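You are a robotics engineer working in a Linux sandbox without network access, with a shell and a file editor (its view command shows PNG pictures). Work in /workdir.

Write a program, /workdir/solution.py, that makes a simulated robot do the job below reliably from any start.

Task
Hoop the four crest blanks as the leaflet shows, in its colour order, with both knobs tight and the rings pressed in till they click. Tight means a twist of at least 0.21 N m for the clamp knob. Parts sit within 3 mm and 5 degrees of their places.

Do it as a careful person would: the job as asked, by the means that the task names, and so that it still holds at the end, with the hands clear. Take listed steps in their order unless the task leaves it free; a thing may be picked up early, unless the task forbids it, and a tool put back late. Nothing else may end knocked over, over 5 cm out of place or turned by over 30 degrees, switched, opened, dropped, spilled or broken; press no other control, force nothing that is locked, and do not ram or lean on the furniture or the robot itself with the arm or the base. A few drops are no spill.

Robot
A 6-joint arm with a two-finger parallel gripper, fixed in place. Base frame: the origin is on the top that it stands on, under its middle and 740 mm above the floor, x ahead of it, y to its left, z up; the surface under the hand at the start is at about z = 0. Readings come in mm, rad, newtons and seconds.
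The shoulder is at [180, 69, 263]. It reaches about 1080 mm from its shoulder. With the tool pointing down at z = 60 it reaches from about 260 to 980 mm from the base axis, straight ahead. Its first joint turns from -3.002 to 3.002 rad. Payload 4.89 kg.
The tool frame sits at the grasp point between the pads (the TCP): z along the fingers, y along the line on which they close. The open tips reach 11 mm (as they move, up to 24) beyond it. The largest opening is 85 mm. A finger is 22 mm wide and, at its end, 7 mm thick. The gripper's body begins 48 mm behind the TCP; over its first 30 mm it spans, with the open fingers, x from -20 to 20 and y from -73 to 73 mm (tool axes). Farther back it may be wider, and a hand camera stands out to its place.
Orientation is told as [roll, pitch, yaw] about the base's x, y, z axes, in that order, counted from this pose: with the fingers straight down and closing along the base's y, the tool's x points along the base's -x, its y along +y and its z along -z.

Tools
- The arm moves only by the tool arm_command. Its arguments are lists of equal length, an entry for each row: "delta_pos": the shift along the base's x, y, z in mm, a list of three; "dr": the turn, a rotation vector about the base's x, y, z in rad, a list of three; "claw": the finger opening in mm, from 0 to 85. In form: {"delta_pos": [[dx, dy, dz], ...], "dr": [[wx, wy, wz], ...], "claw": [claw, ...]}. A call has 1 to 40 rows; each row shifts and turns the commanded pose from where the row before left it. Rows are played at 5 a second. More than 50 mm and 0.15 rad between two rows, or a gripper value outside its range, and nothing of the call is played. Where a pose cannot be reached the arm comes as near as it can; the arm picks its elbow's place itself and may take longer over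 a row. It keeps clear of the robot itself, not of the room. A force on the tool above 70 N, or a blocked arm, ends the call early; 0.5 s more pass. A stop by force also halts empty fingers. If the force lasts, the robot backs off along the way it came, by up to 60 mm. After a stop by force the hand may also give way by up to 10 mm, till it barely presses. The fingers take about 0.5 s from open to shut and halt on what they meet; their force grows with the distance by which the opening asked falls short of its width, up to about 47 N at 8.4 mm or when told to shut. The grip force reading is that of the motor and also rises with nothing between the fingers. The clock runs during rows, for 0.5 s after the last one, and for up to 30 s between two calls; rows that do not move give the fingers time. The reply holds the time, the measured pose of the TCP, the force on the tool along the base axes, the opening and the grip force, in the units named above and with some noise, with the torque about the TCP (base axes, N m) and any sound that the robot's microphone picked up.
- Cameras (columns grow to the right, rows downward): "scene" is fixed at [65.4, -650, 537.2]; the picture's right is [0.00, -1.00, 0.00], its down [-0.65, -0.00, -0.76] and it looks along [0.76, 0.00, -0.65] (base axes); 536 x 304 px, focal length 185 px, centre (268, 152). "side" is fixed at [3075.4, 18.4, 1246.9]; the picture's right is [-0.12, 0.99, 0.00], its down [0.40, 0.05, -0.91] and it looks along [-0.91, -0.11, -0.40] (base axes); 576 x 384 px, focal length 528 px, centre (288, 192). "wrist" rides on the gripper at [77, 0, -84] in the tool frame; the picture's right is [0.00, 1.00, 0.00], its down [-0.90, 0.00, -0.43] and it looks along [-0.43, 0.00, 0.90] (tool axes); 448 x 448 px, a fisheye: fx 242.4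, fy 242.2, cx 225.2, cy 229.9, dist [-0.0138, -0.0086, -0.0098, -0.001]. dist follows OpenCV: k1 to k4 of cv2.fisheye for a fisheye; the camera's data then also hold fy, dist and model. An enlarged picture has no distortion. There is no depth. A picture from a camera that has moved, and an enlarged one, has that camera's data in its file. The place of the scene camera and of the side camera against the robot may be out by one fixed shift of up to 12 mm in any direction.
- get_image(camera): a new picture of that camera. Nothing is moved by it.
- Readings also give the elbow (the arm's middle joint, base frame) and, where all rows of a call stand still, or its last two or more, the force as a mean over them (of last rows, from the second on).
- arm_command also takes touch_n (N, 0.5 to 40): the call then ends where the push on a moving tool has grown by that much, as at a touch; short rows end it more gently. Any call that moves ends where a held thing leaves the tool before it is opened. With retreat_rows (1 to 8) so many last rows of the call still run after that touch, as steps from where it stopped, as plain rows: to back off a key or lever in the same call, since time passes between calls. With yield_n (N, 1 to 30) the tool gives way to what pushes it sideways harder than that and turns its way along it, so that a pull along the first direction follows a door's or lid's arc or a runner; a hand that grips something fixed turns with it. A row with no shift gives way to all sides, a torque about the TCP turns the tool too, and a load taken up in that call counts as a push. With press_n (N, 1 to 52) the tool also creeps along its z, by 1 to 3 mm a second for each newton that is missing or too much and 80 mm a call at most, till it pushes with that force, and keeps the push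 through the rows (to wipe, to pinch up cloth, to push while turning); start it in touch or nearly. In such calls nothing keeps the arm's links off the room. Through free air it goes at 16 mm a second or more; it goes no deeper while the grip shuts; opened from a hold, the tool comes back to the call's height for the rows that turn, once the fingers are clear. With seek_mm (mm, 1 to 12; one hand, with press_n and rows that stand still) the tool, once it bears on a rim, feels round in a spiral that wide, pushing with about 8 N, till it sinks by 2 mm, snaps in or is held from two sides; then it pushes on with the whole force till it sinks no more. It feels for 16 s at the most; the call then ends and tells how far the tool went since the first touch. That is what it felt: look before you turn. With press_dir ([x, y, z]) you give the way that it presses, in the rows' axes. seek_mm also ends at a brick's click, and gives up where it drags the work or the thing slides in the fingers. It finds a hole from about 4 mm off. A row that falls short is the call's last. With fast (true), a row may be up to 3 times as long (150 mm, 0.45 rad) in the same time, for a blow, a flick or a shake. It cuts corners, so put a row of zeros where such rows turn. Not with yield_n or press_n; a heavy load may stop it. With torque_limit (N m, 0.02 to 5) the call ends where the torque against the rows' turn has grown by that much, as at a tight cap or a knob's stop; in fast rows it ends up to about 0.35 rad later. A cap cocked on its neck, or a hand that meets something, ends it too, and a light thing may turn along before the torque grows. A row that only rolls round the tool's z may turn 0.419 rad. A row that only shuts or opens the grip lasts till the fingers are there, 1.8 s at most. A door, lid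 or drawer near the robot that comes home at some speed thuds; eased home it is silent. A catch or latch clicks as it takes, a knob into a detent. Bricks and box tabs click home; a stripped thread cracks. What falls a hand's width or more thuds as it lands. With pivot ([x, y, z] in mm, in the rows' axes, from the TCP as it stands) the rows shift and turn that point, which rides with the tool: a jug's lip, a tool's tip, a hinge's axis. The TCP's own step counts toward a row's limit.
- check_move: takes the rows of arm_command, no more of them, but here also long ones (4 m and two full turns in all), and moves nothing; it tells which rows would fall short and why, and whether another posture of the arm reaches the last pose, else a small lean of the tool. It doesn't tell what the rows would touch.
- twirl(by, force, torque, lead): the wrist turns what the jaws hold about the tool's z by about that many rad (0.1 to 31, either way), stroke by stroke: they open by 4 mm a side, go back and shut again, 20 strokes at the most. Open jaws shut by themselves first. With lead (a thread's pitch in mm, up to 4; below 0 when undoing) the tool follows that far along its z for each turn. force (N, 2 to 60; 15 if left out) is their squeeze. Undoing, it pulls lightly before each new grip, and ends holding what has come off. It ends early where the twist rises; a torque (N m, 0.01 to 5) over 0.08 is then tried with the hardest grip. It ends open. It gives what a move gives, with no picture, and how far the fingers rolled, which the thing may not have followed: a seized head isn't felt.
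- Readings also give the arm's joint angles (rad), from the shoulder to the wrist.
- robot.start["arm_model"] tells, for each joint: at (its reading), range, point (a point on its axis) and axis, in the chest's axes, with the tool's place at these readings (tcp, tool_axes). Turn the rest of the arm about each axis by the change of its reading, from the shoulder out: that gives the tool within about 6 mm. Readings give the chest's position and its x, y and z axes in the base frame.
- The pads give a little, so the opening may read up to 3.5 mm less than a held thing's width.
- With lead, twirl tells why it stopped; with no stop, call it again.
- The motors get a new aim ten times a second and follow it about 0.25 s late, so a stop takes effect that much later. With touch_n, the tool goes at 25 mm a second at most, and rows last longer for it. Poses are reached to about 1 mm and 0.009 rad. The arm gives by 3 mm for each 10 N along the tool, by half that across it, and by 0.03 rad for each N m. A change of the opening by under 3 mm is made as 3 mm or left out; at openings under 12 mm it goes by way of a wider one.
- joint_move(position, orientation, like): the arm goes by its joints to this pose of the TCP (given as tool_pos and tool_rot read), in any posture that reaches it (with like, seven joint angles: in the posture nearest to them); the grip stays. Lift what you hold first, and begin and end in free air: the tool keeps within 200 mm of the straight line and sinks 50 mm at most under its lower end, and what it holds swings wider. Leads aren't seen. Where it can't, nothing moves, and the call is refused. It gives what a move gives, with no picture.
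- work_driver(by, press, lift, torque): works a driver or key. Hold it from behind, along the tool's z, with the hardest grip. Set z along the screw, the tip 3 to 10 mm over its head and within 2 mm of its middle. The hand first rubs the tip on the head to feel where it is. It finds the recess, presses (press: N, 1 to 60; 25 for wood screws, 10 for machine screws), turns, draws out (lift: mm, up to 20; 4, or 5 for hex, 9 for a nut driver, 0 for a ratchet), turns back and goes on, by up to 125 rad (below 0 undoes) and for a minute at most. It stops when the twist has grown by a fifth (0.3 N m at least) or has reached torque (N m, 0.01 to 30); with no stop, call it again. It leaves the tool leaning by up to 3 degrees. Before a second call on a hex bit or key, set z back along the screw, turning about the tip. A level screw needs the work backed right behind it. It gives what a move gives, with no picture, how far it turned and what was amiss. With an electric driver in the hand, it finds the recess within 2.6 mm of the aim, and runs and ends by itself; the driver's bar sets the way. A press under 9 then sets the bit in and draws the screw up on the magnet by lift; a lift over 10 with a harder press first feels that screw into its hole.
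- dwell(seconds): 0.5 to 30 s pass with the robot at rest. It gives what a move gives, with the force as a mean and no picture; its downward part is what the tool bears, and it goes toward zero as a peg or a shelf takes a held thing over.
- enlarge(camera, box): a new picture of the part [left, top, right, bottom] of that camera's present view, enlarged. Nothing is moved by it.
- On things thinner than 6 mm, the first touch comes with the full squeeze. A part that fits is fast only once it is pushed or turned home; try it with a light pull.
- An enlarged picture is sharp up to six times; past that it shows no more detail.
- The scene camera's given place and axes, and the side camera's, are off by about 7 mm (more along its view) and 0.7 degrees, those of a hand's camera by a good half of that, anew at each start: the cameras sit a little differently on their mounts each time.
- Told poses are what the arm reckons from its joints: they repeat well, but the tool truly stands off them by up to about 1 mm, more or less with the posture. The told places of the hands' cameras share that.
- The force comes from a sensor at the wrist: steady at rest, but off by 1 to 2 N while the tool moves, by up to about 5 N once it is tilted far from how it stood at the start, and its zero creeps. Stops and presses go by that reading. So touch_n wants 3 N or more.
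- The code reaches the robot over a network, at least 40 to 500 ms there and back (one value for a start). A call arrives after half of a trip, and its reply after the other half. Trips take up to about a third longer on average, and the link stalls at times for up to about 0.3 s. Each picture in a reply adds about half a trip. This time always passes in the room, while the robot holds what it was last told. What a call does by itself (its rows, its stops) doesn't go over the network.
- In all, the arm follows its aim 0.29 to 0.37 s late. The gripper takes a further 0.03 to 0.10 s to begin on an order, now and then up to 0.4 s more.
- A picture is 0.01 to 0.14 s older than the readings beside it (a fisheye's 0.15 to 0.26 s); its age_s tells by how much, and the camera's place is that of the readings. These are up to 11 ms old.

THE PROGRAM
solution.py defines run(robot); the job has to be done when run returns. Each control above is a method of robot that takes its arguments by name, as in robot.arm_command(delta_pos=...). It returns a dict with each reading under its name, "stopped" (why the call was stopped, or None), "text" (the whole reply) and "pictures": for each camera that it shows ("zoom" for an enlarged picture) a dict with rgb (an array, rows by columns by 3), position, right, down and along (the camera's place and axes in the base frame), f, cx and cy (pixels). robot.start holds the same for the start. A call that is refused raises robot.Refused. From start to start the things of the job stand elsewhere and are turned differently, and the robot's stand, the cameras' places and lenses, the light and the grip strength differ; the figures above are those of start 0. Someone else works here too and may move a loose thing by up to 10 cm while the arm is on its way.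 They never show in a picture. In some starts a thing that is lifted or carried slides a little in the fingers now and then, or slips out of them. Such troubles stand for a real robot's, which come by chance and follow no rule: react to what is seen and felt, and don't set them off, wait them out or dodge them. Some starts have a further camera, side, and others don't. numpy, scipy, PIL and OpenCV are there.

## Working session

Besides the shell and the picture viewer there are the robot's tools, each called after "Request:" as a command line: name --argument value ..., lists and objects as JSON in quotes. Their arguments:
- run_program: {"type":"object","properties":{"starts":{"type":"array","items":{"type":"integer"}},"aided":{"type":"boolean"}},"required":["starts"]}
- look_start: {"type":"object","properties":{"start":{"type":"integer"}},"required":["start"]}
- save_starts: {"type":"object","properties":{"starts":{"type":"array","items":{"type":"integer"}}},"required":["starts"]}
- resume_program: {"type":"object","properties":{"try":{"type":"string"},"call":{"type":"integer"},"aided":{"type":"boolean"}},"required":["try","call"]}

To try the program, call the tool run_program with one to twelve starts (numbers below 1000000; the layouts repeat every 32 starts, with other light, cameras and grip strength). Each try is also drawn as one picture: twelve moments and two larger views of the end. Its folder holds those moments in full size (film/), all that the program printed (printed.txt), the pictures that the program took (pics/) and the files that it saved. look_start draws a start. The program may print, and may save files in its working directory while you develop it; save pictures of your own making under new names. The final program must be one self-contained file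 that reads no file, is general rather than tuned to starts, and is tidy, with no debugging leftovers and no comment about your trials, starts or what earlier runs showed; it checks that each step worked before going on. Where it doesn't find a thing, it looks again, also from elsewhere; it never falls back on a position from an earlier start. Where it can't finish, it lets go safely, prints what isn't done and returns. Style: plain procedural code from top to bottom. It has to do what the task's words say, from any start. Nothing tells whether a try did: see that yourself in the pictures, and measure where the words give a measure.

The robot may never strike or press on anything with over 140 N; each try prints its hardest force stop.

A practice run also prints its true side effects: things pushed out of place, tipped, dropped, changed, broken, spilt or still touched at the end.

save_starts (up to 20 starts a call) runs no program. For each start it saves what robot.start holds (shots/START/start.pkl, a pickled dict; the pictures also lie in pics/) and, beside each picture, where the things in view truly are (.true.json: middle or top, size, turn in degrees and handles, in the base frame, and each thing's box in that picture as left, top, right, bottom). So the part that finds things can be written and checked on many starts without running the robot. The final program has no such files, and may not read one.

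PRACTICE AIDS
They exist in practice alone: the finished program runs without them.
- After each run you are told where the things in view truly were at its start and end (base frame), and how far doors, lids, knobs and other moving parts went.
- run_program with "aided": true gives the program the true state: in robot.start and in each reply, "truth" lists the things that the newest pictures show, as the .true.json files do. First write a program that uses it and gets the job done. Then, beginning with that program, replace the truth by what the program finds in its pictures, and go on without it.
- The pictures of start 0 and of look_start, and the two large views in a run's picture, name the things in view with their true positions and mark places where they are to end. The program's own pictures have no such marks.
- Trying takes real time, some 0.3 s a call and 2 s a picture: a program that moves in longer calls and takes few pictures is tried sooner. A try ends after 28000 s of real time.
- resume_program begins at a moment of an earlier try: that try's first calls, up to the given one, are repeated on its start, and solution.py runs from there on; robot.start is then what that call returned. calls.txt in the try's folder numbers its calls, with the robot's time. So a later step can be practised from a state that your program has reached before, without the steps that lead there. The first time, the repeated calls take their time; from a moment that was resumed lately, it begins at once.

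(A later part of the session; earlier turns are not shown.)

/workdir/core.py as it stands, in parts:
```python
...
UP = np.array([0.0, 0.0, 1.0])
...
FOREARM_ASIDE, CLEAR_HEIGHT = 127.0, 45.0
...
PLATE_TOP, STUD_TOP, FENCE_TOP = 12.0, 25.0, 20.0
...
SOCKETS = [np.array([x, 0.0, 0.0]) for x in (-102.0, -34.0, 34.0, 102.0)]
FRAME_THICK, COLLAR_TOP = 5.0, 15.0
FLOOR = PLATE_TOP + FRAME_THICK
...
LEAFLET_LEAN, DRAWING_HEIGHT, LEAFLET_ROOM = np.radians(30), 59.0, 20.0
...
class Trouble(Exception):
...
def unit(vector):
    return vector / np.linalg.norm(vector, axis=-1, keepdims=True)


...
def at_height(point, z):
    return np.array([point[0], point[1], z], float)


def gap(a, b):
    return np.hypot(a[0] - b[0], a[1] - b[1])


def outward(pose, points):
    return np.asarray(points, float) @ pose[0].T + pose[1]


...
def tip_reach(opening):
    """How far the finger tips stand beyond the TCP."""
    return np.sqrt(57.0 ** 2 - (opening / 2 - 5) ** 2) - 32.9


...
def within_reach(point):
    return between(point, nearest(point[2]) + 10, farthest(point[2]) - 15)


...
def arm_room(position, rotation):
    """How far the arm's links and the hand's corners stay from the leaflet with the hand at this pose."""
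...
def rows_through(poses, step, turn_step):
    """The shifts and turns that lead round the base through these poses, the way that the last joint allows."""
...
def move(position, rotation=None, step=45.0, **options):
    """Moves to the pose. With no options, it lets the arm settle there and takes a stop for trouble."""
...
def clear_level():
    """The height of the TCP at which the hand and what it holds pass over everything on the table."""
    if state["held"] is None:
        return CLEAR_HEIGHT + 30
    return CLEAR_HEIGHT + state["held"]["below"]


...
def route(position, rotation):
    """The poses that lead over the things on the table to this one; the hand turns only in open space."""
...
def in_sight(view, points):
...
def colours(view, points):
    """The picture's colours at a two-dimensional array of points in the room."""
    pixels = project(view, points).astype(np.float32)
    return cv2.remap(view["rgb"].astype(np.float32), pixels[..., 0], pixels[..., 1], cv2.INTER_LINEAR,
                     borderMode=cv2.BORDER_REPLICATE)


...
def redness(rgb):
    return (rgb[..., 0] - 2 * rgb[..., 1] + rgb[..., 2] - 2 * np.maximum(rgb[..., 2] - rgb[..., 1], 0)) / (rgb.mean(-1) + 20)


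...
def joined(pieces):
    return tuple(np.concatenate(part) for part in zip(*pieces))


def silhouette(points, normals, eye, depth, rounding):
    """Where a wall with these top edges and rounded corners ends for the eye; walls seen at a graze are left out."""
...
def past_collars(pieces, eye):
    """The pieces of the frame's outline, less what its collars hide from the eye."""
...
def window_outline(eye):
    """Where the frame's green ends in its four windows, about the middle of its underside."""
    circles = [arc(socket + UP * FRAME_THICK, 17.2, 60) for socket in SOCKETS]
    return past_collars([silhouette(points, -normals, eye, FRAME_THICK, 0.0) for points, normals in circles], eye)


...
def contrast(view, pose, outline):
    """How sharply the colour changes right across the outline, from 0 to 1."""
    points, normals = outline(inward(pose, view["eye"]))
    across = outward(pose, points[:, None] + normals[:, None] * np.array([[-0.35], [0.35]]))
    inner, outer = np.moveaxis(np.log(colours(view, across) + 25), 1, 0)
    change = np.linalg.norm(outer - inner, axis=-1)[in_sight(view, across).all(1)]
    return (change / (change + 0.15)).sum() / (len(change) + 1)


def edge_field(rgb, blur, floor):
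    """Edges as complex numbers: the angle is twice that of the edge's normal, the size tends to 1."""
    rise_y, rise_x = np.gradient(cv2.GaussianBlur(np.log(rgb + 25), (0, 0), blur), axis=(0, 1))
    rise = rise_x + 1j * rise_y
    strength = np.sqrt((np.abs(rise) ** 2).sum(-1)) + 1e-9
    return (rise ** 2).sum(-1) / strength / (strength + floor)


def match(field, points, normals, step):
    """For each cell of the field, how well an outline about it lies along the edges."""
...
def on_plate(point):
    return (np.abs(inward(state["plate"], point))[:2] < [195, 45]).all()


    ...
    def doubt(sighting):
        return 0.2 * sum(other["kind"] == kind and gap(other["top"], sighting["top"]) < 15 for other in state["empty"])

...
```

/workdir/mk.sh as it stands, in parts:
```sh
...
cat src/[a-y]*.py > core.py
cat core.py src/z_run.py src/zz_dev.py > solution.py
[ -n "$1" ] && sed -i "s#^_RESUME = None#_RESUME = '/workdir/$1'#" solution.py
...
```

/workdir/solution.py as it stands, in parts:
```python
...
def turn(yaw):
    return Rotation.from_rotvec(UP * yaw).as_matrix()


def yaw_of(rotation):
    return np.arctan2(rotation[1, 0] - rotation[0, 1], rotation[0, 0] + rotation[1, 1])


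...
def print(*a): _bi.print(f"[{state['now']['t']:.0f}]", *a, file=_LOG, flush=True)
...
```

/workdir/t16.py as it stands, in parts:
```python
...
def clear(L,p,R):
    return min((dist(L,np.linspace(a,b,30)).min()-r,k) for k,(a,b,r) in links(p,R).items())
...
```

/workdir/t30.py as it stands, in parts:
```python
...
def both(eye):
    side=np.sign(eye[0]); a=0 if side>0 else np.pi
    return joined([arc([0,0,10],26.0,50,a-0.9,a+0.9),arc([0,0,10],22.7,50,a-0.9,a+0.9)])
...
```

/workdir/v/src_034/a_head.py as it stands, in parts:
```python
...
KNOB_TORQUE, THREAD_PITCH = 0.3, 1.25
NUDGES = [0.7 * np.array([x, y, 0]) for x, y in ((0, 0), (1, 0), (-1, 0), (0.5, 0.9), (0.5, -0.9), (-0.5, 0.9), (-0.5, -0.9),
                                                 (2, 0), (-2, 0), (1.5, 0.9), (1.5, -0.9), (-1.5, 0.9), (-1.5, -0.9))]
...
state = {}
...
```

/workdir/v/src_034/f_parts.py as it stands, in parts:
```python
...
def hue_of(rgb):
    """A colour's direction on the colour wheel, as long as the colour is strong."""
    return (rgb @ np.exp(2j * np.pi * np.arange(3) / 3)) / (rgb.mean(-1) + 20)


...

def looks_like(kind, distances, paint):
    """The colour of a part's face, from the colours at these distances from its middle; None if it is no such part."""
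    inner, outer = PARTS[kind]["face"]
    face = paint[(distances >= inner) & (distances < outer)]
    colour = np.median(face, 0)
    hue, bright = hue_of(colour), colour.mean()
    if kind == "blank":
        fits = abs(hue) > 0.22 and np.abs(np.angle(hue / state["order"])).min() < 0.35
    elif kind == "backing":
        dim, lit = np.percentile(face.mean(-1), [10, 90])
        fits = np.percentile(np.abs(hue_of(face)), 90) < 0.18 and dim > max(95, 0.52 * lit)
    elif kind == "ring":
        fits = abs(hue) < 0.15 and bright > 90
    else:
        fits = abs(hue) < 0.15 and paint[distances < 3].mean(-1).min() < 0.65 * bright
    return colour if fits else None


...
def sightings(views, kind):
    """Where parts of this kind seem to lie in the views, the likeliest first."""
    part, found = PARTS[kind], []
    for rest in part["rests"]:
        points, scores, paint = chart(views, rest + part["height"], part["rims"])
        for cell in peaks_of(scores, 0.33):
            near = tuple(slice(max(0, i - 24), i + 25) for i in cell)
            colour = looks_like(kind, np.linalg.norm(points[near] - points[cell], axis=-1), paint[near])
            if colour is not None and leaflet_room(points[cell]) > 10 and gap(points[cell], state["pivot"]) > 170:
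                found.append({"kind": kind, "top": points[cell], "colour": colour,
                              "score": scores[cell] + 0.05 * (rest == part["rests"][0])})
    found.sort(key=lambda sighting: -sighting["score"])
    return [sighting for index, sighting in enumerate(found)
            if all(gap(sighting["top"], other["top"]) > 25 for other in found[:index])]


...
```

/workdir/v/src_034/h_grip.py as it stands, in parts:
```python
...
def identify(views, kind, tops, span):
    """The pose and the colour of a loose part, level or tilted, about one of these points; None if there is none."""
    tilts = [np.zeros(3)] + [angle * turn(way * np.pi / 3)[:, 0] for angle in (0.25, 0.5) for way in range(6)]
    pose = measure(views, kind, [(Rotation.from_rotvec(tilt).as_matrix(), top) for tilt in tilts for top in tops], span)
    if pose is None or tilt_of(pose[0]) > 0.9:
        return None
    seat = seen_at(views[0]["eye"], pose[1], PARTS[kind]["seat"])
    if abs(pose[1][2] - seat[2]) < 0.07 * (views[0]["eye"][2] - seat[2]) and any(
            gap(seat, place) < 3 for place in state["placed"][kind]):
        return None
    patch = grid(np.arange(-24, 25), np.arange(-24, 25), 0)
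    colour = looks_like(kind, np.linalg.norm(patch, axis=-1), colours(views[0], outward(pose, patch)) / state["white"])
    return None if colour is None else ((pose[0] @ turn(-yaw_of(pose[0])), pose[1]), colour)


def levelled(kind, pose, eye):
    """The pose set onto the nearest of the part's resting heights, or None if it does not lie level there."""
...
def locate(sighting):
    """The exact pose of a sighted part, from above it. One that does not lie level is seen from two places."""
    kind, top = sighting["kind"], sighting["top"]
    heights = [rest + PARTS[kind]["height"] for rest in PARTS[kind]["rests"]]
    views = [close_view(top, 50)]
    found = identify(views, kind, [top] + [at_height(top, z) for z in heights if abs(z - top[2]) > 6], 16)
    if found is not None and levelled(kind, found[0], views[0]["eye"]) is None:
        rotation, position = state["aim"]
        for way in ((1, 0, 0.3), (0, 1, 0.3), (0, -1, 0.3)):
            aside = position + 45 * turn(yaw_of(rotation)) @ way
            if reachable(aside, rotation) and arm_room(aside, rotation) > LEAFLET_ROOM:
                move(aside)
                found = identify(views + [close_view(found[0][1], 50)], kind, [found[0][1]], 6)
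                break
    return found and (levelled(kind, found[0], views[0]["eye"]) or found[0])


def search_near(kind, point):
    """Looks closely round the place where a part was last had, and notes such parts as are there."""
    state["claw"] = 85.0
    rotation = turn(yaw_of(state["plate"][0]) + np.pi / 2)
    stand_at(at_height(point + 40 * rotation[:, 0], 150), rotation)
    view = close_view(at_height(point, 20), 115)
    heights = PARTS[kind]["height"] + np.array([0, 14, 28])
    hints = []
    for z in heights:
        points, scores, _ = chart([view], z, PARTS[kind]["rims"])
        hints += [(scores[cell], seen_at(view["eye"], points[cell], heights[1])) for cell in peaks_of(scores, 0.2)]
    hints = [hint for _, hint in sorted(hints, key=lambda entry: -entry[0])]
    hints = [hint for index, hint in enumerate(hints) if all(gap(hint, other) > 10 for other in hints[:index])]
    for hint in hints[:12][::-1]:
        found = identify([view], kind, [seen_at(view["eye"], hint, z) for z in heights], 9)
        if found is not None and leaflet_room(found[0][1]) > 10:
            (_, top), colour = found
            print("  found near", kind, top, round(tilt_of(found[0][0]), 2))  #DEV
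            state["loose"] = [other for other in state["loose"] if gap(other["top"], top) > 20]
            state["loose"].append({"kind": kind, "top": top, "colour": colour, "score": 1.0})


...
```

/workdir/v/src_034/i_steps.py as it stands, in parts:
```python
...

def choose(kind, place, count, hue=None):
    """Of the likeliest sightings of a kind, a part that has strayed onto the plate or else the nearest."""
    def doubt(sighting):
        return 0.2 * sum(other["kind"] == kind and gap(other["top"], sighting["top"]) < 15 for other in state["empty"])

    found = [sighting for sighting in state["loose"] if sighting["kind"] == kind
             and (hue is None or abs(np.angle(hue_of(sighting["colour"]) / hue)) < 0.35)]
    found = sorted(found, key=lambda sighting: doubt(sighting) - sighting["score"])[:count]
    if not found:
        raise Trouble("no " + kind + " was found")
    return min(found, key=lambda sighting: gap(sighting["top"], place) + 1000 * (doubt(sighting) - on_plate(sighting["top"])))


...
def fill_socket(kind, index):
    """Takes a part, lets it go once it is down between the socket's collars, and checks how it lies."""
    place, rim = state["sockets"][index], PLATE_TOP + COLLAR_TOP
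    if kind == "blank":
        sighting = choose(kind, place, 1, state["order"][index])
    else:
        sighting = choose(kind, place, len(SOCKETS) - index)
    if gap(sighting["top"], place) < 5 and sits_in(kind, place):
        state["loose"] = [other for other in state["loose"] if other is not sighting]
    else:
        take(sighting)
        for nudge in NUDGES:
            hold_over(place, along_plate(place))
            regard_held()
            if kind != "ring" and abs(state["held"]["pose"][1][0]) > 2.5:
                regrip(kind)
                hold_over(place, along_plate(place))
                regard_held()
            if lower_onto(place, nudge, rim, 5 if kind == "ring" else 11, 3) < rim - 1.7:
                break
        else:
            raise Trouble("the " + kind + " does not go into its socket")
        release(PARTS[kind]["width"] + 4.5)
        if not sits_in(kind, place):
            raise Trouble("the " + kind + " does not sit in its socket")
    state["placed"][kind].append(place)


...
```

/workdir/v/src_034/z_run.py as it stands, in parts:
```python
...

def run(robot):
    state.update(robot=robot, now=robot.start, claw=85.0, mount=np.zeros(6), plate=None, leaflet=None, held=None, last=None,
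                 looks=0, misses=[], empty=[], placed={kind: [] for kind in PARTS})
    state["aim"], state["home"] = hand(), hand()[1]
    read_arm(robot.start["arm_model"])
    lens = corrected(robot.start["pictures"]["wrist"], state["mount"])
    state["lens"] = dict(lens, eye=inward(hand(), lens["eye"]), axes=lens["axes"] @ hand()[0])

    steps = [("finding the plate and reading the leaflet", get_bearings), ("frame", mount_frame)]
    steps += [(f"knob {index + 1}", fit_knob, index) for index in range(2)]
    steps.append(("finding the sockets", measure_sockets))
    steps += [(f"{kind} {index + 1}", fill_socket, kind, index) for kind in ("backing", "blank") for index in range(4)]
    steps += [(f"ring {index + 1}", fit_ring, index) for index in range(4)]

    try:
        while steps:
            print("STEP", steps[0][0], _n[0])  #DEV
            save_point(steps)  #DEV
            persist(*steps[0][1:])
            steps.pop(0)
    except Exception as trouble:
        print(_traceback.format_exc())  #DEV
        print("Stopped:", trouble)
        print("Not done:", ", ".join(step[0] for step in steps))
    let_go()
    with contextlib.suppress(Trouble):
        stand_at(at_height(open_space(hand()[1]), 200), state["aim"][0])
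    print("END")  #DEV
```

```bash
cd /workdir && python3 - <<'E'
def sub(f,*pairs):
    s=open(f).read()
    for a,b in pairs:
        assert s.count(a)==1,(f,a,s.count(a))
        s=s.replace(a,b)
    open(f,'w').write(s)
sub('src/f_parts.py',
('''def looks_like(kind, distances, paint):
    """The colour of a part's face, from the colours at these distances from its middle; None if it is no such part."""
''','''def sort_of(kind, distances, paint):
    """Tells a part by the colours at these distances from its middle.

    Gives a blank's place in the leaflet's order, 0 for any other part, and None if it is no such part.
    """
'''),
('''        fits = abs(hue) > 0.22 and np.abs(np.angle(hue / state["order"])).min() < 0.35
    elif kind == "backing":''','''        off = np.abs(np.angle(hue / state["order"]))
        return int(off.argmin()) if abs(hue) > 0.22 and off.min() < 0.35 else None
    if kind == "backing":'''),
('    return colour if fits else None','    return 0 if fits else None'),
('''            colour = looks_like(kind, np.linalg.norm(points[near] - points[cell], axis=-1), paint[near])
            if colour is not None and''','''            sort = sort_of(kind, np.linalg.norm(points[near] - points[cell], axis=-1), paint[near])
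            if sort is not None and'''),
('"colour": colour,','"sort": sort,'))
sub('src/h_grip.py',
('"""The pose and the colour of a loose part,','"""The pose and the sort of a loose part,'),
('    colour = looks_like(kind,','    sort = sort_of(kind,'),
('    return None if colour is None else ((pose[0] @ turn(-yaw_of(pose[0])), pose[1]), colour)','    return None if sort is None else ((pose[0] @ turn(-yaw_of(pose[0])), pose[1]), sort)'),
('''    return found and (levelled(kind, found[0], views[0]["eye"]) or found[0])''','''    if found is None or found[1] != sighting["sort"]:
        return None
    return levelled(kind, found[0], views[0]["eye"]) or found[0]'''),
('(_, top), colour = found','(_, top), sort = found'),
('"colour": colour, "score": 1.0','"sort": sort, "score": 1.0'))
sub('src/i_steps.py',
('def choose(kind, place, count, hue=None):','def choose(kind, place, count, sort=0):'),
('''if sighting["kind"] == kind
             and (hue is None or abs(np.angle(hue_of(sighting["colour"]) / hue)) < 0.35)]''','''if sighting["kind"] == kind and sighting["sort"] == sort]'''),
('choose(kind, place, 1, state["order"][index])','choose(kind, place, 1, index)'))
sub('src/a_head.py',('((0, 0), (1, 0), (-1, 0), (0.5, 0.9)','((0, 0), (-1, 0), (1, 0), (0.5, 0.9)'))
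sub('src/z_run.py',('''def run(robot):
    state.update(''','''def run(robot):
    state.clear()
    state.update('''))
E
cat mk.sh; cat > final.sh <<'E'
#!/bin/sh
# builds the stripped program as solution.py
cat src/[a-y]*.py src/z_run.py > /tmp/all.py
python3 - <<'P'
import re
s=''.join(l for l in open('/tmp/all.py') if not l.rstrip().endswith('#DEV'))
s=re.sub(r'\n{2,}(# -----)',r'\n\n\n\1',s)
s=re.sub(r'\n{4,}','\n\n\n',s)
open('/workdir/solution.py','w').write(s.rstrip()+'\n')
P
E
chmod +x final.sh; ./final.sh; cat > lint.py <<'E'
import ast,re,builtins,symtable
src=open('solution.py').read(); t=ast.parse(src)
used=[n.id for n in ast.walk(t) if isinstance(n,ast.Name) and isinstance(n.ctx,ast.Load)]
top=set()
for n in t.body:
    if isinstance(n,(ast.FunctionDef,ast.ClassDef)): top.add(n.name)
    elif isinstance(n,ast.Assign): top|={m.id for x in n.targets for m in ast.walk(x) if isinstance(m,ast.Name)}
    elif isinstance(n,(ast.Import,ast.ImportFrom)): top|={a.asname or a.name for a in n.names}
print('unused top',sorted(top-set(used)))
def walk(tab):
    for s in tab.get_symbols():
        if s.is_global() and s.is_referenced() and s.get_name() not in top and not hasattr(builtins,s.get_name()): print('undefined',tab.get_name(),s.get_name())
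    for c in tab.get_children(): walk(c)
walk(symtable.symtable(src,'s','exec'))
for f in ast.walk(t):
    if isinstance(f,ast.FunctionDef):
        st={n.id for n in ast.walk(f) if isinstance(n,ast.Name) and isinstance(n.ctx,ast.Store)}|{a.arg for a in f.args.args}
        ld={n.id for n in ast.walk(f) if isinstance(n,ast.Name) and isinstance(n.ctx,ast.Load)}
        if st-ld-{'_'}: print('unused local',f.name,st-ld-{'_'})
        if st&top: print('shadows',f.name,st&top)
print('long lines',sum(len(l)>120 for l in src.split('\n')),max(map(len,src.split('\n'))),'lines',src.count('\n'))
print('keys',{k:src.count(f'state["{k}"]') for k in set(re.findall(r'state\["(\w+)"\]',src))})
E
python3 lint.py; grep -n "print(" solution.py
```

```text
#!/bin/sh
# usage: mk.sh [resume point]
cat src/[a-y]*.py > core.py
cat core.py src/z_run.py src/zz_dev.py > solution.py
[ -n "$1" ] && sed -i "s#^_RESUME = None#_RESUME = '/workdir/$1'#" solution.py
python3 -m pyflakes solution.py 2>/dev/null; python3 -c "import ast;ast.parse(open('solution.py').read())"
unused top ['run']
undefined top x
undefined top y
undefined top z
undefined top side
shadows contrast {'across'}
shadows edge_field {'rise'}
long lines 19 129 lines 1462
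keys {'claw': 12, 'sockets': 3, 'held': 24, 'aside': 5, 'looks': 2, 'frame': 4, 'home': 2, 'order': 3, 'leaflet': 2, 'last': 6, 'mount': 3, 'robot': 2, 'placed': 11, 'pivot': 12, 'clutter': 3, 'shoulder': 4, 'aim': 30, 'misses': 3, 'white': 6, 'empty': 2, 'lens': 4, 'links': 4, 'plate': 26, 'now': 15, 'loose': 10}
1458:        print("Stopped:", trouble)
1459:        print("Not done:", ", ".join(step[0] for step in steps))
```

```bash
cd /workdir && for f in src/[a-y]*.py src/z_run.py; do awk -v f=$f 'length>120 && !/#DEV$/ {print f":"NR": "$0}' $f; done
```

```text
src/a_head.py:19: HAND_CORNERS = [(x, side * y, z) for x, y, z in ((20, 73, 40), (-20, 73, 40), (-105, 25, 70), (11, 40, -20), (-11, 40, -20))
src/a_head.py:29: NUDGES = [0.7 * np.array([x, y, 0]) for x, y in ((0, 0), (-1, 0), (1, 0), (0.5, 0.9), (0.5, -0.9), (-0.5, 0.9), (-0.5, -0.9),
src/a_head.py:40:              "edges": ((4.27, 0, -1, 1), (15.5, 0, -1, -0.3), (15.5, 0, 0.25, 1), (16.0, 0.75, -0.3, 1), (15.9, 18, 0.2, 1)),
src/c_move.py:77:     chain = np.c_[[shoulder + 24 * aside, shoulder, elbow, elbow - FOREARM_ASIDE * aside, knuckle - (FOREARM_ASIDE + 20) * aside,
src/c_move.py:88:         reply = call("arm_command", delta_pos=shift.tolist(), dr=spin.tolist(), claw=[float(state["claw"])] * len(shift),
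src/c_move.py:205:     shifts, turns = rows_through(route(at_height(position, clear_level()), rotation) + [(rotation, position)], 150, 0.45)
src/d1_pic.py:87:     return (rgb[..., 0] - 2 * rgb[..., 1] + rgb[..., 2] - 2 * np.maximum(rgb[..., 2] - rgb[..., 1], 0)) / (rgb.mean(-1) + 20)
src/d2_fit.py:69:     return joined([past_collars([silhouette(*side, eye, FRAME_THICK, 0.0) for side in sides], eye), window_outline(eye)])
src/d2_fit.py:86:     shown = in_sight(view, outward(pose, points + normals * reach)) & in_sight(view, outward(pose, points - normals * reach))
src/d2_fit.py:180:     scores = match(edge_field(colours(view, room), 1.0, 0.04) * seen, points, unit(np.cross(further - points, UP)), step)
src/e_survey.py:39:     near, far = sorted(outward(plate, [[-130, 35, FENCE_TOP], [130, 35, FENCE_TOP]]), key=lambda end: gap(end, state["pivot"]))
src/e_survey.py:41:     for ends, swing in (([near, far], 2.3), ([near, far], -0.8), ([far], -2.3), ([far], 0.8), ([near], 2.3), ([near], -0.8)):
src/e_survey.py:44:         move(within_reach(at_height(middle + 45 * rotation[:, 0], 170) if len(ends) == 2 else at_height(middle, 75)), rotation)
src/f_parts.py:88:     state["loose"] = [dict(sighting, score=sighting["score"] - 0.25 * beaten) for sighting, beaten in zip(found, outdone)
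src/g_leaflet.py:47:                     state["leaflet"] = pose[0], outward(pose, [-153, -DRAWING_HEIGHT * np.tan(LEAFLET_LEAN), -DRAWING_HEIGHT])
src/i_steps.py:46:         grips.append((outward(pose, UP * (FRAME_THICK + 1.5 + 11 * abs(angle))) + tip_reach(28) * rotation[:, 2], rotation))
src/i_steps.py:122:     state["sockets"] = [outward(plate, socket + [along.mean(), np.polyval(row, socket[0]), FLOOR]) for socket in SOCKETS]
src/i_steps.py:136:     return min(found, key=lambda sighting: gap(sighting["top"], place) + 1000 * (doubt(sighting) - on_plate(sighting["top"])))
src/z_run.py:35:     state.update(robot=robot, now=robot.start, claw=85.0, mount=np.zeros(6), plate=None, leaflet=None, held=None, last=None,
```

```bash
cd /workdir && cat > sub.py <<'E'
def sub(f,*pairs):
    s=open(f).read()
    for a,b in pairs:
        assert s.count(a)==1,(f,a,s.count(a))
        s=s.replace(a,b)
    open(f,'w').write(s)
E
python3 - <<'E'
from sub import sub
sub('src/a_head.py',
('''HAND_CORNERS = [(x, side * y, z) for x, y, z in ((20, 73, 40), (-20, 73, 40), (-105, 25, 70), (11, 40, -20), (-11, 40, -20))
                for side in (1, -1)]''','''HAND_CORNERS = [(x, side * y, z) for side in (1, -1)
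                for x, y, z in ((20, 73, 40), (-20, 73, 40), (-105, 25, 70), (11, 40, -20), (-11, 40, -20))]'''),
('''NUDGES = [0.7 * np.array([x, y, 0]) for x, y in ((0, 0), (-1, 0), (1, 0), (0.5, 0.9), (0.5, -0.9), (-0.5, 0.9), (-0.5, -0.9),
                                                 (2, 0), (-2, 0), (1.5, 0.9), (1.5, -0.9), (-1.5, 0.9), (-1.5, -0.9))]''',
'''NUDGES = [0.7 * np.array([x, y, 0])
          for x, y in ((0, 0), (-1, 0), (1, 0), (0.5, 0.9), (0.5, -0.9), (-0.5, 0.9), (-0.5, -0.9),
                       (2, 0), (-2, 0), (1.5, 0.9), (1.5, -0.9), (-1.5, 0.9), (-1.5, -0.9))]'''),
('(15.5, 0, 0.25, 1), (16.0, 0.75, -0.3, 1), (15.9','(15.5, 0, 0.25, 1),\n                       (16.0, 0.75, -0.3, 1), (15.9'))
sub('src/c_move.py',
('''    chain = np.c_[[shoulder + 24 * aside, shoulder, elbow, elbow - FOREARM_ASIDE * aside, knuckle - (FOREARM_ASIDE + 20) * aside,
                   knuckle, wrist, position + 100 * rotation[:, 2]], [55, 50, 52, 45, 40, 40, 40, 40]]
''','''    joints = [shoulder + 24 * aside, shoulder, elbow, elbow - FOREARM_ASIDE * aside,
              knuckle - (FOREARM_ASIDE + 20) * aside, knuckle, wrist, position + 100 * rotation[:, 2]]
    chain = np.c_[joints, [55, 50, 52, 45, 40, 40, 40, 40]]
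'''),
('''dr=spin.tolist(), claw=[float(state["claw"])] * len(shift),
                     **options)''','''dr=spin.tolist(),
                     claw=[float(state["claw"])] * len(shift), **options)'''),
('''    shifts, turns = rows_through(route(at_height(position, clear_level()), rotation) + [(rotation, position)], 150, 0.45)''',
'''    poses = route(at_height(position, clear_level()), rotation) + [(rotation, position)]
    shifts, turns = rows_through(poses, 150, 0.45)'''))
sub('src/d1_pic.py',
('''    return (rgb[..., 0] - 2 * rgb[..., 1] + rgb[..., 2] - 2 * np.maximum(rgb[..., 2] - rgb[..., 1], 0)) / (rgb.mean(-1) + 20)''',
'''    red, green, blue = np.moveaxis(rgb, -1, 0)
    return (red - green - np.abs(blue - green)) / (rgb.mean(-1) + 20)'''))
sub('src/d2_fit.py',
('''    return joined([past_collars([silhouette(*side, eye, FRAME_THICK, 0.0) for side in sides], eye), window_outline(eye)])''',
'''    walls = [silhouette(*side, eye, FRAME_THICK, 0.0) for side in sides]
    return joined([past_collars(walls, eye), window_outline(eye)])'''),
('''    shown = in_sight(view, outward(pose, points + normals * reach)) & in_sight(view, outward(pose, points - normals * reach))''',
'''    shown = in_sight(view, outward(pose, [points + normals * reach, points - normals * reach])).all(0)'''),
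('''    scores = match(edge_field(colours(view, room), 1.0, 0.04) * seen, points, unit(np.cross(further - points, UP)), step)''',
'''    field = edge_field(colours(view, room), 1.0, 0.04) * seen
    scores = match(field, points, unit(np.cross(further - points, UP)), step)'''),
('''    across = outward(pose, points[:, None] + normals[:, None] * np.array([[-0.35], [0.35]]))
    inner, outer = np.moveaxis(np.log(colours(view, across) + 25), 1, 0)
    change = np.linalg.norm(outer - inner, axis=-1)[in_sight(view, across).all(1)]''',
'''    pairs = outward(pose, points[:, None] + normals[:, None] * np.array([[-0.35], [0.35]]))
    inner, outer = np.moveaxis(np.log(colours(view, pairs) + 25), 1, 0)
    change = np.linalg.norm(outer - inner, axis=-1)[in_sight(view, pairs).all(1)]'''),
('''    rise_y, rise_x = np.gradient(cv2.GaussianBlur(np.log(rgb + 25), (0, 0), blur), axis=(0, 1))
    rise = rise_x + 1j * rise_y
    strength = np.sqrt((np.abs(rise) ** 2).sum(-1)) + 1e-9
    return (rise ** 2).sum(-1)''','''    slope_y, slope_x = np.gradient(cv2.GaussianBlur(np.log(rgb + 25), (0, 0), blur), axis=(0, 1))
    slope = slope_x + 1j * slope_y
    strength = np.sqrt((np.abs(slope) ** 2).sum(-1)) + 1e-9
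    return (slope ** 2).sum(-1)'''))
sub('src/e_survey.py',
('''    near, far = sorted(outward(plate, [[-130, 35, FENCE_TOP], [130, 35, FENCE_TOP]]), key=lambda end: gap(end, state["pivot"]))
''','''    both = sorted(outward(plate, [[x, 35, FENCE_TOP] for x in (-130, 130)]), key=lambda end: gap(end, state["pivot"]))
    near, far = both[:1], both[1:]
'''),
('(([near, far], 2.3), ([near, far], -0.8), ([far], -2.3), ([far], 0.8), ([near], 2.3), ([near], -0.8))','((both, 2.3), (both, -0.8), (far, -2.3), (far, 0.8), (near, 2.3), (near, -0.8))'),
('''        move(within_reach(at_height(middle + 45 * rotation[:, 0], 170) if len(ends) == 2 else at_height(middle, 75)), rotation)''',
'''        station = at_height(middle + 45 * rotation[:, 0], 170) if len(ends) == 2 else at_height(middle, 75)
        move(within_reach(station), rotation)'''))
sub('src/f_parts.py',
('''score=sighting["score"] - 0.25 * beaten) for sighting, beaten in zip(found, outdone)''','''score=sighting["score"] - 0.25 * beaten)
                      for sighting, beaten in zip(found, outdone)'''))
sub('src/g_leaflet.py',
('''                    state["leaflet"] = pose[0], outward(pose, [-153, -DRAWING_HEIGHT * np.tan(LEAFLET_LEAN), -DRAWING_HEIGHT])''',
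'''                    foot = [-153, -DRAWING_HEIGHT * np.tan(LEAFLET_LEAN), -DRAWING_HEIGHT]
                    state["leaflet"] = pose[0], outward(pose, foot)'''))
sub('src/i_steps.py',
('''        grips.append((outward(pose, UP * (FRAME_THICK + 1.5 + 11 * abs(angle))) + tip_reach(28) * rotation[:, 2], rotation))
    position, rotation = max(grips, key=lambda grip: min(arm_room(*grip), LEAFLET_ROOM))''',
'''        tips = outward(pose, UP * (FRAME_THICK + 1.5 + 11 * abs(angle)))
        grips.append((tips + tip_reach(28) * rotation[:, 2], rotation))
    position, rotation = max(grips, key=lambda choice: min(arm_room(*choice), LEAFLET_ROOM))'''),
('''np.polyval(row, socket[0]), FLOOR]) for socket in SOCKETS]''','''np.polyval(row, socket[0]), FLOOR])
                        for socket in SOCKETS]'''),
('''    return min(found, key=lambda sighting: gap(sighting["top"], place) + 1000 * (doubt(sighting) - on_plate(sighting["top"])))''',
'''    return min(found, key=lambda sighting: (doubt(sighting) - on_plate(sighting["top"]), gap(sighting["top"], place)))'''))
sub('src/z_run.py',
(''' held=None, last=None,
                 looks=0,''',''' held=None,
                 last=None, looks=0,'''))
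E
./final.sh; python3 lint.py | head -9; python3 - <<'E'
import numpy as np,sys
sys.path.insert(0,'/workdir')
import core as old, solution as new
r=np.random.rand(50,50,3)*255
print(np.abs(old.redness(r)-new.redness(r)).max())
E
./mk.sh
```

```text
unused top ['run']
undefined top side
undefined top x
undefined top y
undefined top z
long lines 0 120 lines 1475
keys {'mount': 3, 'claw': 12, 'aim': 30, 'sockets': 3, 'plate': 26, 'lens': 4, 'placed': 11, 'shoulder': 4, 'white': 6, 'frame': 4, 'now': 15, 'empty': 2, 'links': 4, 'misses': 3, 'robot': 2, 'clutter': 3, 'looks': 2, 'last': 6, 'held': 24, 'aside': 5, 'leaflet': 2, 'order': 3, 'pivot': 12, 'loose': 10, 'home': 2}
8.881784197001252e-16
```

Request:
run_program --starts '[96,97,98,99,100,101,102,110]' --aided true

```text
start 96: the program ran to its end; ended at 1005 s after 416 calls; force stops 0; side effects: none; picture: runs/036_start96/film.png
truly, at the start (base frame, mm): crest frame middle [533.0, -75.0, 20.0], turned 163.0 degrees; backing disc middle [189.0, -390.0, 20.0], turned -13.0 degrees; crest blank middle [817.0, -149.0, 21.0], turned -7.0 degrees; backing disc middle [206.0, -317.0, 20.0], turned -13.0 degrees; crest blank middle [798.0, -298.0, 21.0], turned -7.0 degrees; backing disc middle [223.0, -244.0, 20.0], turned -13.0 degrees; crest blank middle [826.0, -74.0, 21.0], turned -7.0 degrees; backing disc middle [240.0, -171.0, 20.0], turned -13.0 degrees; crest blank middle [807.0, -223.0, 21.0], turned -7.0 degrees; clamp knob middle [486.0, -364.0, 11.0], turned -105.0 degrees; clamp knob middle [918.0, -327.0, 11.0], turned -78.0 degrees; hoop ring middle [402.0, -326.0, 7.0], turned -15.0 degrees; hoop ring middle [564.0, -327.0, 7.0], turned 20.0 degrees; hoop ring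 middle [816.0, -397.0, 7.0], turned -83.0 degrees; hoop ring middle [685.0, -305.0, 7.0], turned 127.0 degrees; backing board middle [214.0, -281.0, 10.0], turned -13.0 degrees
truly, at the end (base frame, mm): crest frame middle [550.0, -225.0, 20.0], turned 0.0 degrees; backing disc middle [652.0, -224.0, 18.0], turned 78.0 degrees; crest blank middle [448.0, -226.0, 21.0], turned 14.0 degrees; crest blank middle [516.0, -225.0, 21.0], turned 24.0 degrees; crest blank middle [584.0, -224.0, 21.0], turned 9.0 degrees; crest blank middle [652.0, -224.0, 21.0], turned 19.0 degrees; clamp knob middle [382.0, -213.0, 28.0], turned -79.0 degrees; clamp knob middle [718.0, -213.0, 28.0], turned -50.0 degrees; hoop ring middle [448.0, -226.0, 30.0], turned 45.0 degrees; hoop ring middle [516.0, -225.0, 30.0], turned 66.0 degrees; hoop ring middle [652.0, -225.0, 30.0], turned -46.0 degrees; hoop ring middle [584.0, -225.0, 30.0], turned -162.0 degrees; blank board middle [812.0, -186.0, 10.0], turned -7.0 degrees; frame rest middle [524.0, -100.0, 6.0], turned -17.0 degrees; hooping leaflet middle [485.0, 125.0, 133.0], turned 1.0 degrees

start 97: the program ran to its end; ended at 894 s after 411 calls; force stops 0; side effects: none; picture: runs/036_start97/film.png
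truly, at the start (base frame, mm): crest frame middle [165.0, -602.0, 20.0], turned -99.0 degrees; backing disc middle [389.0, -851.0, 20.0], turned 94.0 degrees; crest blank middle [197.0, -283.0, 21.0], turned 96.0 degrees; backing disc middle [314.0, -856.0, 20.0], turned 94.0 degrees; crest blank middle [346.0, -268.0, 21.0], turned 96.0 degrees; backing disc middle [239.0, -860.0, 20.0], turned 94.0 degrees; crest blank middle [123.0, -291.0, 21.0], turned 96.0 degrees; backing disc middle [164.0, -865.0, 20.0], turned 94.0 degrees; crest blank middle [272.0, -276.0, 21.0], turned 96.0 degrees; clamp knob middle [402.0, -586.0, 11.0], turned -127.0 degrees; clamp knob middle [380.0, -138.0, 11.0], turned 57.0 degrees; hoop ring middle [408.0, -747.0, 7.0], turned 145.0 degrees; hoop ring middle [491.0, -606.0, 7.0], turned -26.0 degrees; hoop ring middle [491.0, -412.0, 7.0], turned 15.0 degrees; hoop ring middle [405.0, -437.0, 7.0], turned -97.0 degrees; blank board middle [234.0, -279.0, 10.0], turned 96.0 degrees
truly, at the end (base frame, mm): crest frame middle [325.0, -550.0, 20.0], turned 90.0 degrees; backing disc middle [325.0, -585.0, 18.0], turned 80.0 degrees; crest blank middle [325.0, -652.0, 21.0], turned 96.0 degrees; backing disc middle [324.0, -652.0, 18.0], turned 85.0 degrees; crest blank middle [325.0, -584.0, 21.0], turned 68.0 degrees; backing disc middle [324.0, -516.0, 18.0], turned 91.0 degrees; crest blank middle [325.0, -517.0, 21.0], turned 111.0 degrees; backing disc middle [325.0, -449.0, 18.0], turned 95.0 degrees; crest blank middle [325.0, -448.0, 21.0], turned 81.0 degrees; clamp knob middle [313.0, -718.0, 28.0], turned -149.0 degrees; clamp knob middle [313.0, -382.0, 28.0], turned 50.0 degrees; hoop ring middle [325.0, -652.0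, 30.0], turned 112.0 degrees; hoop ring middle [325.0, -584.0, 30.0], turned -52.0 degrees; hoop ring middle [325.0, -448.0, 30.0], turned -18.0 degrees; hoop ring middle [325.0, -516.0, 30.0], turned -166.0 degrees; blank board middle [234.0, -279.0, 10.0], turned 96.0 degrees

start 98: the program ran to its end; ended at 965 s after 427 calls; force stops 0; side effects: none; picture: runs/036_start98/film.png
truly, at the start (base frame, mm): crest frame middle [449.0, 215.0, 20.0], turned -136.0 degrees; backing disc middle [431.0, -210.0, 20.0], turned 49.0 degrees; crest blank middle [748.0, 381.0, 21.0], turned 46.0 degrees; backing disc middle [375.0, -161.0, 20.0], turned 49.0 degrees; crest blank middle [855.0, 276.0, 21.0], turned 46.0 degrees; backing disc middle [319.0, -111.0, 20.0], turned 49.0 degrees; crest blank middle [694.0, 433.0, 21.0], turned 46.0 degrees; backing disc middle [263.0, -61.0, 20.0], turned 49.0 degrees; crest blank middle [802.0, 329.0, 21.0], turned 46.0 degrees; clamp knob middle [511.0, -172.0, 11.0], turned -124.0 degrees; clamp knob middle [779.0, 220.0, 11.0], turned 152.0 degrees; hoop ring middle [218.0, -203.0, 7.0], turned 172.0 degrees; hoop ring middle [556.0, -4.0, 7.0], turned -66.0 degrees; hoop ring middle [734.0, 166.0, 7.0], turned -148.0 degrees; hoop ring middle [663.0, 10.0, 7.0], turned -89.0 degrees; frame rest middle [495.0, 243.0, 6.0], turned 51.0 degrees
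truly, at the end (base frame, mm): crest frame middle [549.0, 89.0, 20.0], turned 45.0 degrees; backing disc middle [572.0, 114.0, 18.0], turned 140.0 degrees; crest blank middle [476.0, 17.0, 21.0], turned -108.0 degrees; backing disc middle [524.0, 65.0, 18.0], turned 143.0 degrees; crest blank middle [525.0, 65.0, 21.0], turned 81.0 degrees; backing disc middle [476.0, 17.0, 18.0], turned 145.0 degrees; crest blank middle [572.0, 113.0, 21.0], turned 65.0 degrees; backing disc middle [621.0, 161.0, 18.0], turned 144.0 degrees; crest blank middle [620.0, 162.0, 21.0], turned 72.0 degrees; clamp knob middle [421.0, -22.0, 28.0], turned -102.0 degrees; clamp knob middle [658.0, 216.0, 28.0], turned 167.0 degrees; hoop ring middle [621.0, 161.0, 30.0], turned -69.0 degrees; hoop ring middle [477.0, 17.0, 30.0], turned -150.0 degrees; hoop ring middle [573.0, 113.0, 30.0], turned -98.0 degrees; hoop ring middle [525.0, 65.0, 30.0], turned -143.0 degrees; frame rest middle [495.0, 243.0, 6.0], turned 51.0 degrees

start 99: the program ran to its end; ended at 951 s after 404 calls; force stops 0; side effects: none; picture: runs/036_start99/film.png
truly, at the start (base frame, mm): crest frame middle [556.0, -147.0, 19.0], turned 164.0 degrees; backing disc middle [236.0, -383.0, 20.0], turned 0.0 degrees; crest blank middle [904.0, -233.0, 21.0], turned -18.0 degrees; backing disc middle [236.0, -308.0, 20.0], turned 0.0 degrees; crest blank middle [857.0, -375.0, 21.0], turned -18.0 degrees; backing disc middle [236.0, -233.0, 20.0], turned 0.0 degrees; crest blank middle [928.0, -162.0, 21.0], turned -18.0 degrees; backing disc middle [237.0, -158.0, 20.0], turned 0.0 degrees; crest blank middle [881.0, -304.0, 21.0], turned -18.0 degrees; clamp knob middle [312.0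, -189.0, 11.0], turned 24.0 degrees; clamp knob middle [471.0, -354.0, 11.0], turned -12.0 degrees; hoop ring middle [681.0, -441.0, 7.0], turned 154.0 degrees; hoop ring middle [333.0, -345.0, 7.0], turned -47.0 degrees; hoop ring middle [580.0, -436.0, 7.0], turned 3.0 degrees; hoop ring middle [772.0, -420.0, 7.0], turned 11.0 degrees; backing board middle [236.0, -271.0, 10.0], turned 0.0 degrees
truly, at the end (base frame, mm): crest frame middle [550.0, -275.0, 20.0], turned 0.0 degrees; crest blank middle [448.0, -276.0, 21.0], turned 6.0 degrees; crest blank middle [516.0, -276.0, 21.0], turned 16.0 degrees; crest blank middle [584.0, -274.0, 21.0], turned 2.0 degrees; backing disc middle [652.0, -275.0, 18.0], turned 78.0 degrees; crest blank middle [652.0, -275.0, 21.0], turned 10.0 degrees; clamp knob middle [382.0, -263.0, 28.0], turned 44.0 degrees; clamp knob middle [718.0, -263.0, 28.0], turned 28.0 degrees; hoop ring middle [584.0, -275.0, 30.0], turned -161.0 degrees; hoop ring middle [448.0, -275.0, 30.0], turned 40.0 degrees; hoop ring middle [516.0, -275.0, 30.0], turned 57.0 degrees; hoop ring middle [652.0, -275.0, 30.0], turned 51.0 degrees; frame rest middle [535.0, -113.0, 6.0], turned -16.0 degrees; blank board middle [893.0, -269.0, 10.0], turned -18.0 degrees; hooping leaflet middle [665.0, 98.0, 133.0], turned 0.0 degrees

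start 100: the program ran to its end; ended at 1012 s after 409 calls; force stops 0; side effects: none; picture: runs/036_start100/film.png
truly, at the start (base frame, mm): crest frame middle [159.0, -526.0, 16.0], turned 88.0 degrees; backing disc middle [436.0, -914.0, 20.0], turned 80.0 degrees; crest blank middle [282.0, -250.0, 21.0], turned 84.0 degrees; backing disc middle [362.0, -902.0, 20.0], turned 80.0 degrees; crest blank middle [431.0, -265.0, 21.0], turned 84.0 degrees; backing disc middle [288.0, -890.0, 20.0], turned 80.0 degrees; crest blank middle [207.0, -243.0, 21.0], turned 84.0 degrees; backing disc middle [214.0, -877.0, 20.0], turned 80.0 degrees; crest blank middle [357.0, -258.0, 21.0], turned 84.0 degrees; clamp knob middle [151.0, -791.0, 11.0], turned -171.0 degrees; clamp knob middle [499.0, -518.0, 11.0], turned 106.0 degrees; hoop ring middle [455.0, -686.0, 7.0], turned 36.0 degrees; hoop ring middle [399.0, -579.0, 7.0], turned -44.0 degrees; hoop ring middle [305.0, -792.0, 7.0], turned 91.0 degrees; hoop ring middle [474.0, -392.0, 7.0], turned 103.0 degrees; frame rest middle [202.0, -593.0, 6.0], turned 93.0 degrees
truly, at the end (base frame, mm): crest frame middle [325.0, -550.0, 20.0], turned 90.0 degrees; backing disc middle [326.0, -448.0, 18.0], turned 66.0 degrees; crest blank middle [325.0, -652.0, 21.0], turned 66.0 degrees; crest blank middle [325.0, -584.0, 21.0], turned 47.0 degrees; crest blank middle [325.0, -516.0, 21.0], turned 81.0 degrees; crest blank middle [325.0, -448.0, 21.0], turned 55.0 degrees; clamp knob middle [313.0, -718.0, 28.0], turned -133.0 degrees; clamp knob middle [313.0, -382.0, 28.0], turned 110.0 degrees; hoop ring middle [325.0, -584.0, 30.0], turned 16.0 degrees; hoop ring middle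 [325.0, -652.0, 30.0], turned -124.0 degrees; hoop ring middle [326.0, -448.0, 30.0], turned 83.0 degrees; hoop ring middle [325.0, -516.0, 30.0], turned 71.0 degrees; frame rest middle [202.0, -592.0, 6.0], turned 93.0 degrees; blank board middle [319.0, -254.0, 10.0], turned 84.0 degrees; hooping leaflet middle [-2.0, -676.0, 133.0], turned 87.0 degrees

start 101: the program ran to its end; ended at 1165 s after 508 calls; force stops 0; side effects: none; picture: runs/036_start101/film.png
truly, at the start (base frame, mm): crest frame middle [234.0, 578.0, 20.0], turned -136.0 degrees; backing disc middle [313.0, 888.0, 20.0], turned -140.0 degrees; crest blank middle [-62.0, 420.0, 21.0], turned -106.0 degrees; backing disc middle [361.0, 830.0, 20.0], turned -140.0 degrees; crest blank middle [-206.0, 461.0, 21.0], turned -106.0 degrees; backing disc middle [409.0, 772.0, 20.0], turned -140.0 degrees; crest blank middle [11.0, 400.0, 21.0], turned -106.0 degrees; backing disc middle [457.0, 715.0, 20.0], turned -140.0 degrees; crest blank middle [-134.0, 440.0, 21.0], turned -106.0 degrees; clamp knob middle [424.0, 876.0, 11.0], turned -66.0 degrees; clamp knob middle [77.0, 671.0, 11.0], turned -72.0 degrees; hoop ring middle [162.0, 755.0, 7.0], turned -96.0 degrees; hoop ring middle [89.0, 814.0, 7.0], turned -49.0 degrees; hoop ring middle [37.0, 735.0, 7.0], turned 161.0 degrees; hoop ring middle [-33.0, 609.0, 7.0], turned -140.0 degrees; hooping leaflet middle [335.0, 394.0, 133.0], turned -130.0 degrees
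truly, at the end (base frame, mm): crest frame middle [160.0, 619.0, 20.0], turned -135.0 degrees; crest blank middle [231.0, 692.0, 21.0], turned -149.0 degrees; crest blank middle [183.0, 644.0, 21.0], turned -165.0 degrees; crest blank middle [136.0, 596.0, 21.0], turned -138.0 degrees; crest blank middle [88.0, 547.0, 21.0], turned -159.0 degrees; clamp knob middle [286.0, 729.0, 28.0], turned 18.0 degrees; clamp knob middle [49.0, 491.0, 28.0], turned -55.0 degrees; hoop ring middle [231.0, 692.0, 30.0], turned -124.0 degrees; hoop ring middle [88.0, 547.0, 30.0], turned -82.0 degrees; hoop ring middle [184.0, 643.0, 30.0], turned 125.0 degrees; hoop ring middle [136.0, 595.0, 30.0], turned 179.0 degrees; frame rest middle [231.0, 541.0, 6.0], turned -135.0 degrees; blank board middle [-98.0, 430.0, 10.0], turned -106.0 degrees; hooping leaflet middle [335.0, 394.0, 133.0], turned -130.0 degrees; backing board middle [385.0, 801.0, 10.0], turned -140.0 degrees

start 102: the program ran to its end; ended at 1024 s after 407 calls; force stops 0; side effects: none; picture: runs/036_start102/film.png
truly, at the start (base frame, mm): crest frame middle [242.0, 453.0, 18.0], turned 48.0 degrees; backing disc middle [357.0, 854.0, 20.0], turned -158.0 degrees; crest blank middle [-67.0, 398.0, 21.0], turned -128.0 degrees; backing disc middle [385.0, 785.0, 20.0], turned -158.0 degrees; crest blank middle [-185.0, 491.0, 21.0], turned -128.0 degrees; backing disc middle [414.0, 715.0, 20.0], turned -158.0 degrees; crest blank middle [-8.0, 352.0, 21.0], turned -128.0 degrees; backing disc middle [442.0, 646.0, 20.0], turned -158.0 degrees; crest blank middle [-126.0, 445.0, 21.0], turned -128.0 degrees; clamp knob middle [20.0, 587.0, 11.0], turned 82.0 degrees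; clamp knob middle [-93.0, 538.0, 11.0], turned 88.0 degrees; hoop ring middle [183.0, 748.0, 7.0], turned -149.0 degrees; hoop ring middle [80.0, 648.0, 7.0], turned 167.0 degrees; hoop ring middle [-59.0, 682.0, 7.0], turned 47.0 degrees; hoop ring middle [143.0, 852.0, 7.0], turned -45.0 degrees; hooping leaflet middle [464.0, 439.0, 133.0], turned -136.0 degrees
truly, at the end (base frame, mm): crest frame middle [159.0, 618.0, 20.0], turned -135.0 degrees; backing disc middle [87.0, 546.0, 18.0], turned -175.0 degrees; crest blank middle [231.0, 691.0, 21.0], turned -173.0 degrees; backing disc middle [232.0, 690.0, 18.0], turned -172.0 degrees; crest blank middle [183.0, 643.0, 21.0], turned 175.0 degrees; backing disc middle [183.0, 643.0, 18.0], turned -166.0 degrees; crest blank middle [134.0, 594.0, 21.0], turned -162.0 degrees; backing disc middle [135.0, 595.0, 18.0], turned -162.0 degrees; crest blank middle [87.0, 547.0, 21.0], turned -180.0 degrees; clamp knob middle [286.0, 729.0, 28.0], turned 52.0 degrees; clamp knob middle [49.0, 491.0, 28.0], turned 85.0 degrees; hoop ring middle [231.0, 690.0, 30.0], turned 133.0 degrees; hoop ring middle [183.0, 642.0, 30.0], turned 93.0 degrees; hoop ring middle [135.0, 594.0, 30.0], turned 3.0 degrees; hoop ring middle [87.0, 546.0, 30.0], turned -77.0 degrees; frame rest middle [222.0, 495.0, 6.0], turned -127.0 degrees

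start 110: the program ran to its end; ended at 1156 s after 453 calls; force stops 0; side effects: none; picture: runs/036_start110/film.png
truly, at the start (base frame, mm): crest frame middle [556.0, 257.0, 20.0], turned -143.0 degrees; backing disc middle [494.0, -128.0, 20.0], turned 58.0 degrees; crest blank middle [750.0, 484.0, 21.0], turned 41.0 degrees; backing disc middle [431.0, -88.0, 20.0], turned 58.0 degrees; crest blank middle [850.0, 372.0, 21.0], turned 41.0 degrees; backing disc middle [368.0, -48.0, 20.0], turned 58.0 degrees; crest blank middle [701.0, 540.0, 21.0], turned 41.0 degrees; backing disc middle [304.0, -8.0, 20.0], turned 58.0 degrees; crest blank middle [800.0, 428.0, 21.0], turned 41.0 degrees; clamp knob middle [656.0, 44.0, 11.0], turned 138.0 degrees; clamp knob middle [952.0, 409.0, 11.0], turned -122.0 degrees; hoop ring middle [580.0, 11.0, 7.0], turned -63.0 degrees; hoop ring middle [750.0, 1.0, 7.0], turned -7.0 degrees; hoop ring middle [721.0, 115.0, 7.0], turned -122.0 degrees; hoop ring middle [760.0, 199.0, 7.0], turned -140.0 degrees; backing board middle [399.0, -68.0, 10.0], turned 58.0 degrees
truly, at the end (base frame, mm): crest frame middle [619.0, 160.0, 20.0], turned 45.0 degrees; crest blank middle [547.0, 88.0, 21.0], turned 55.0 degrees; crest blank middle [595.0, 136.0, 21.0], turned 72.0 degrees; crest blank middle [643.0, 184.0, 21.0], turned 55.0 degrees; backing disc middle [691.0, 233.0, 18.0], turned 128.0 degrees; crest blank middle [692.0, 232.0, 21.0], turned 65.0 degrees; clamp knob middle [491.0, 49.0, 28.0], turned 151.0 degrees; clamp knob middle [729.0, 287.0, 28.0], turned -100.0 degrees; hoop ring middle [547.0, 88.0, 30.0], turned 13.0 degrees; hoop ring middle [691.0, 232.0, 30.0],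 turned 50.0 degrees; hoop ring middle [595.0, 136.0, 30.0], turned -103.0 degrees; hoop ring middle [643.0, 184.0, 30.0], turned -57.0 degrees; frame rest middle [539.0, 223.0, 6.0], turned 38.0 degrees; blank board middle [775.0, 456.0, 10.0], turned 41.0 degrees; hooping leaflet middle [332.0, 349.0, 133.0], turned 39.0 degrees
```

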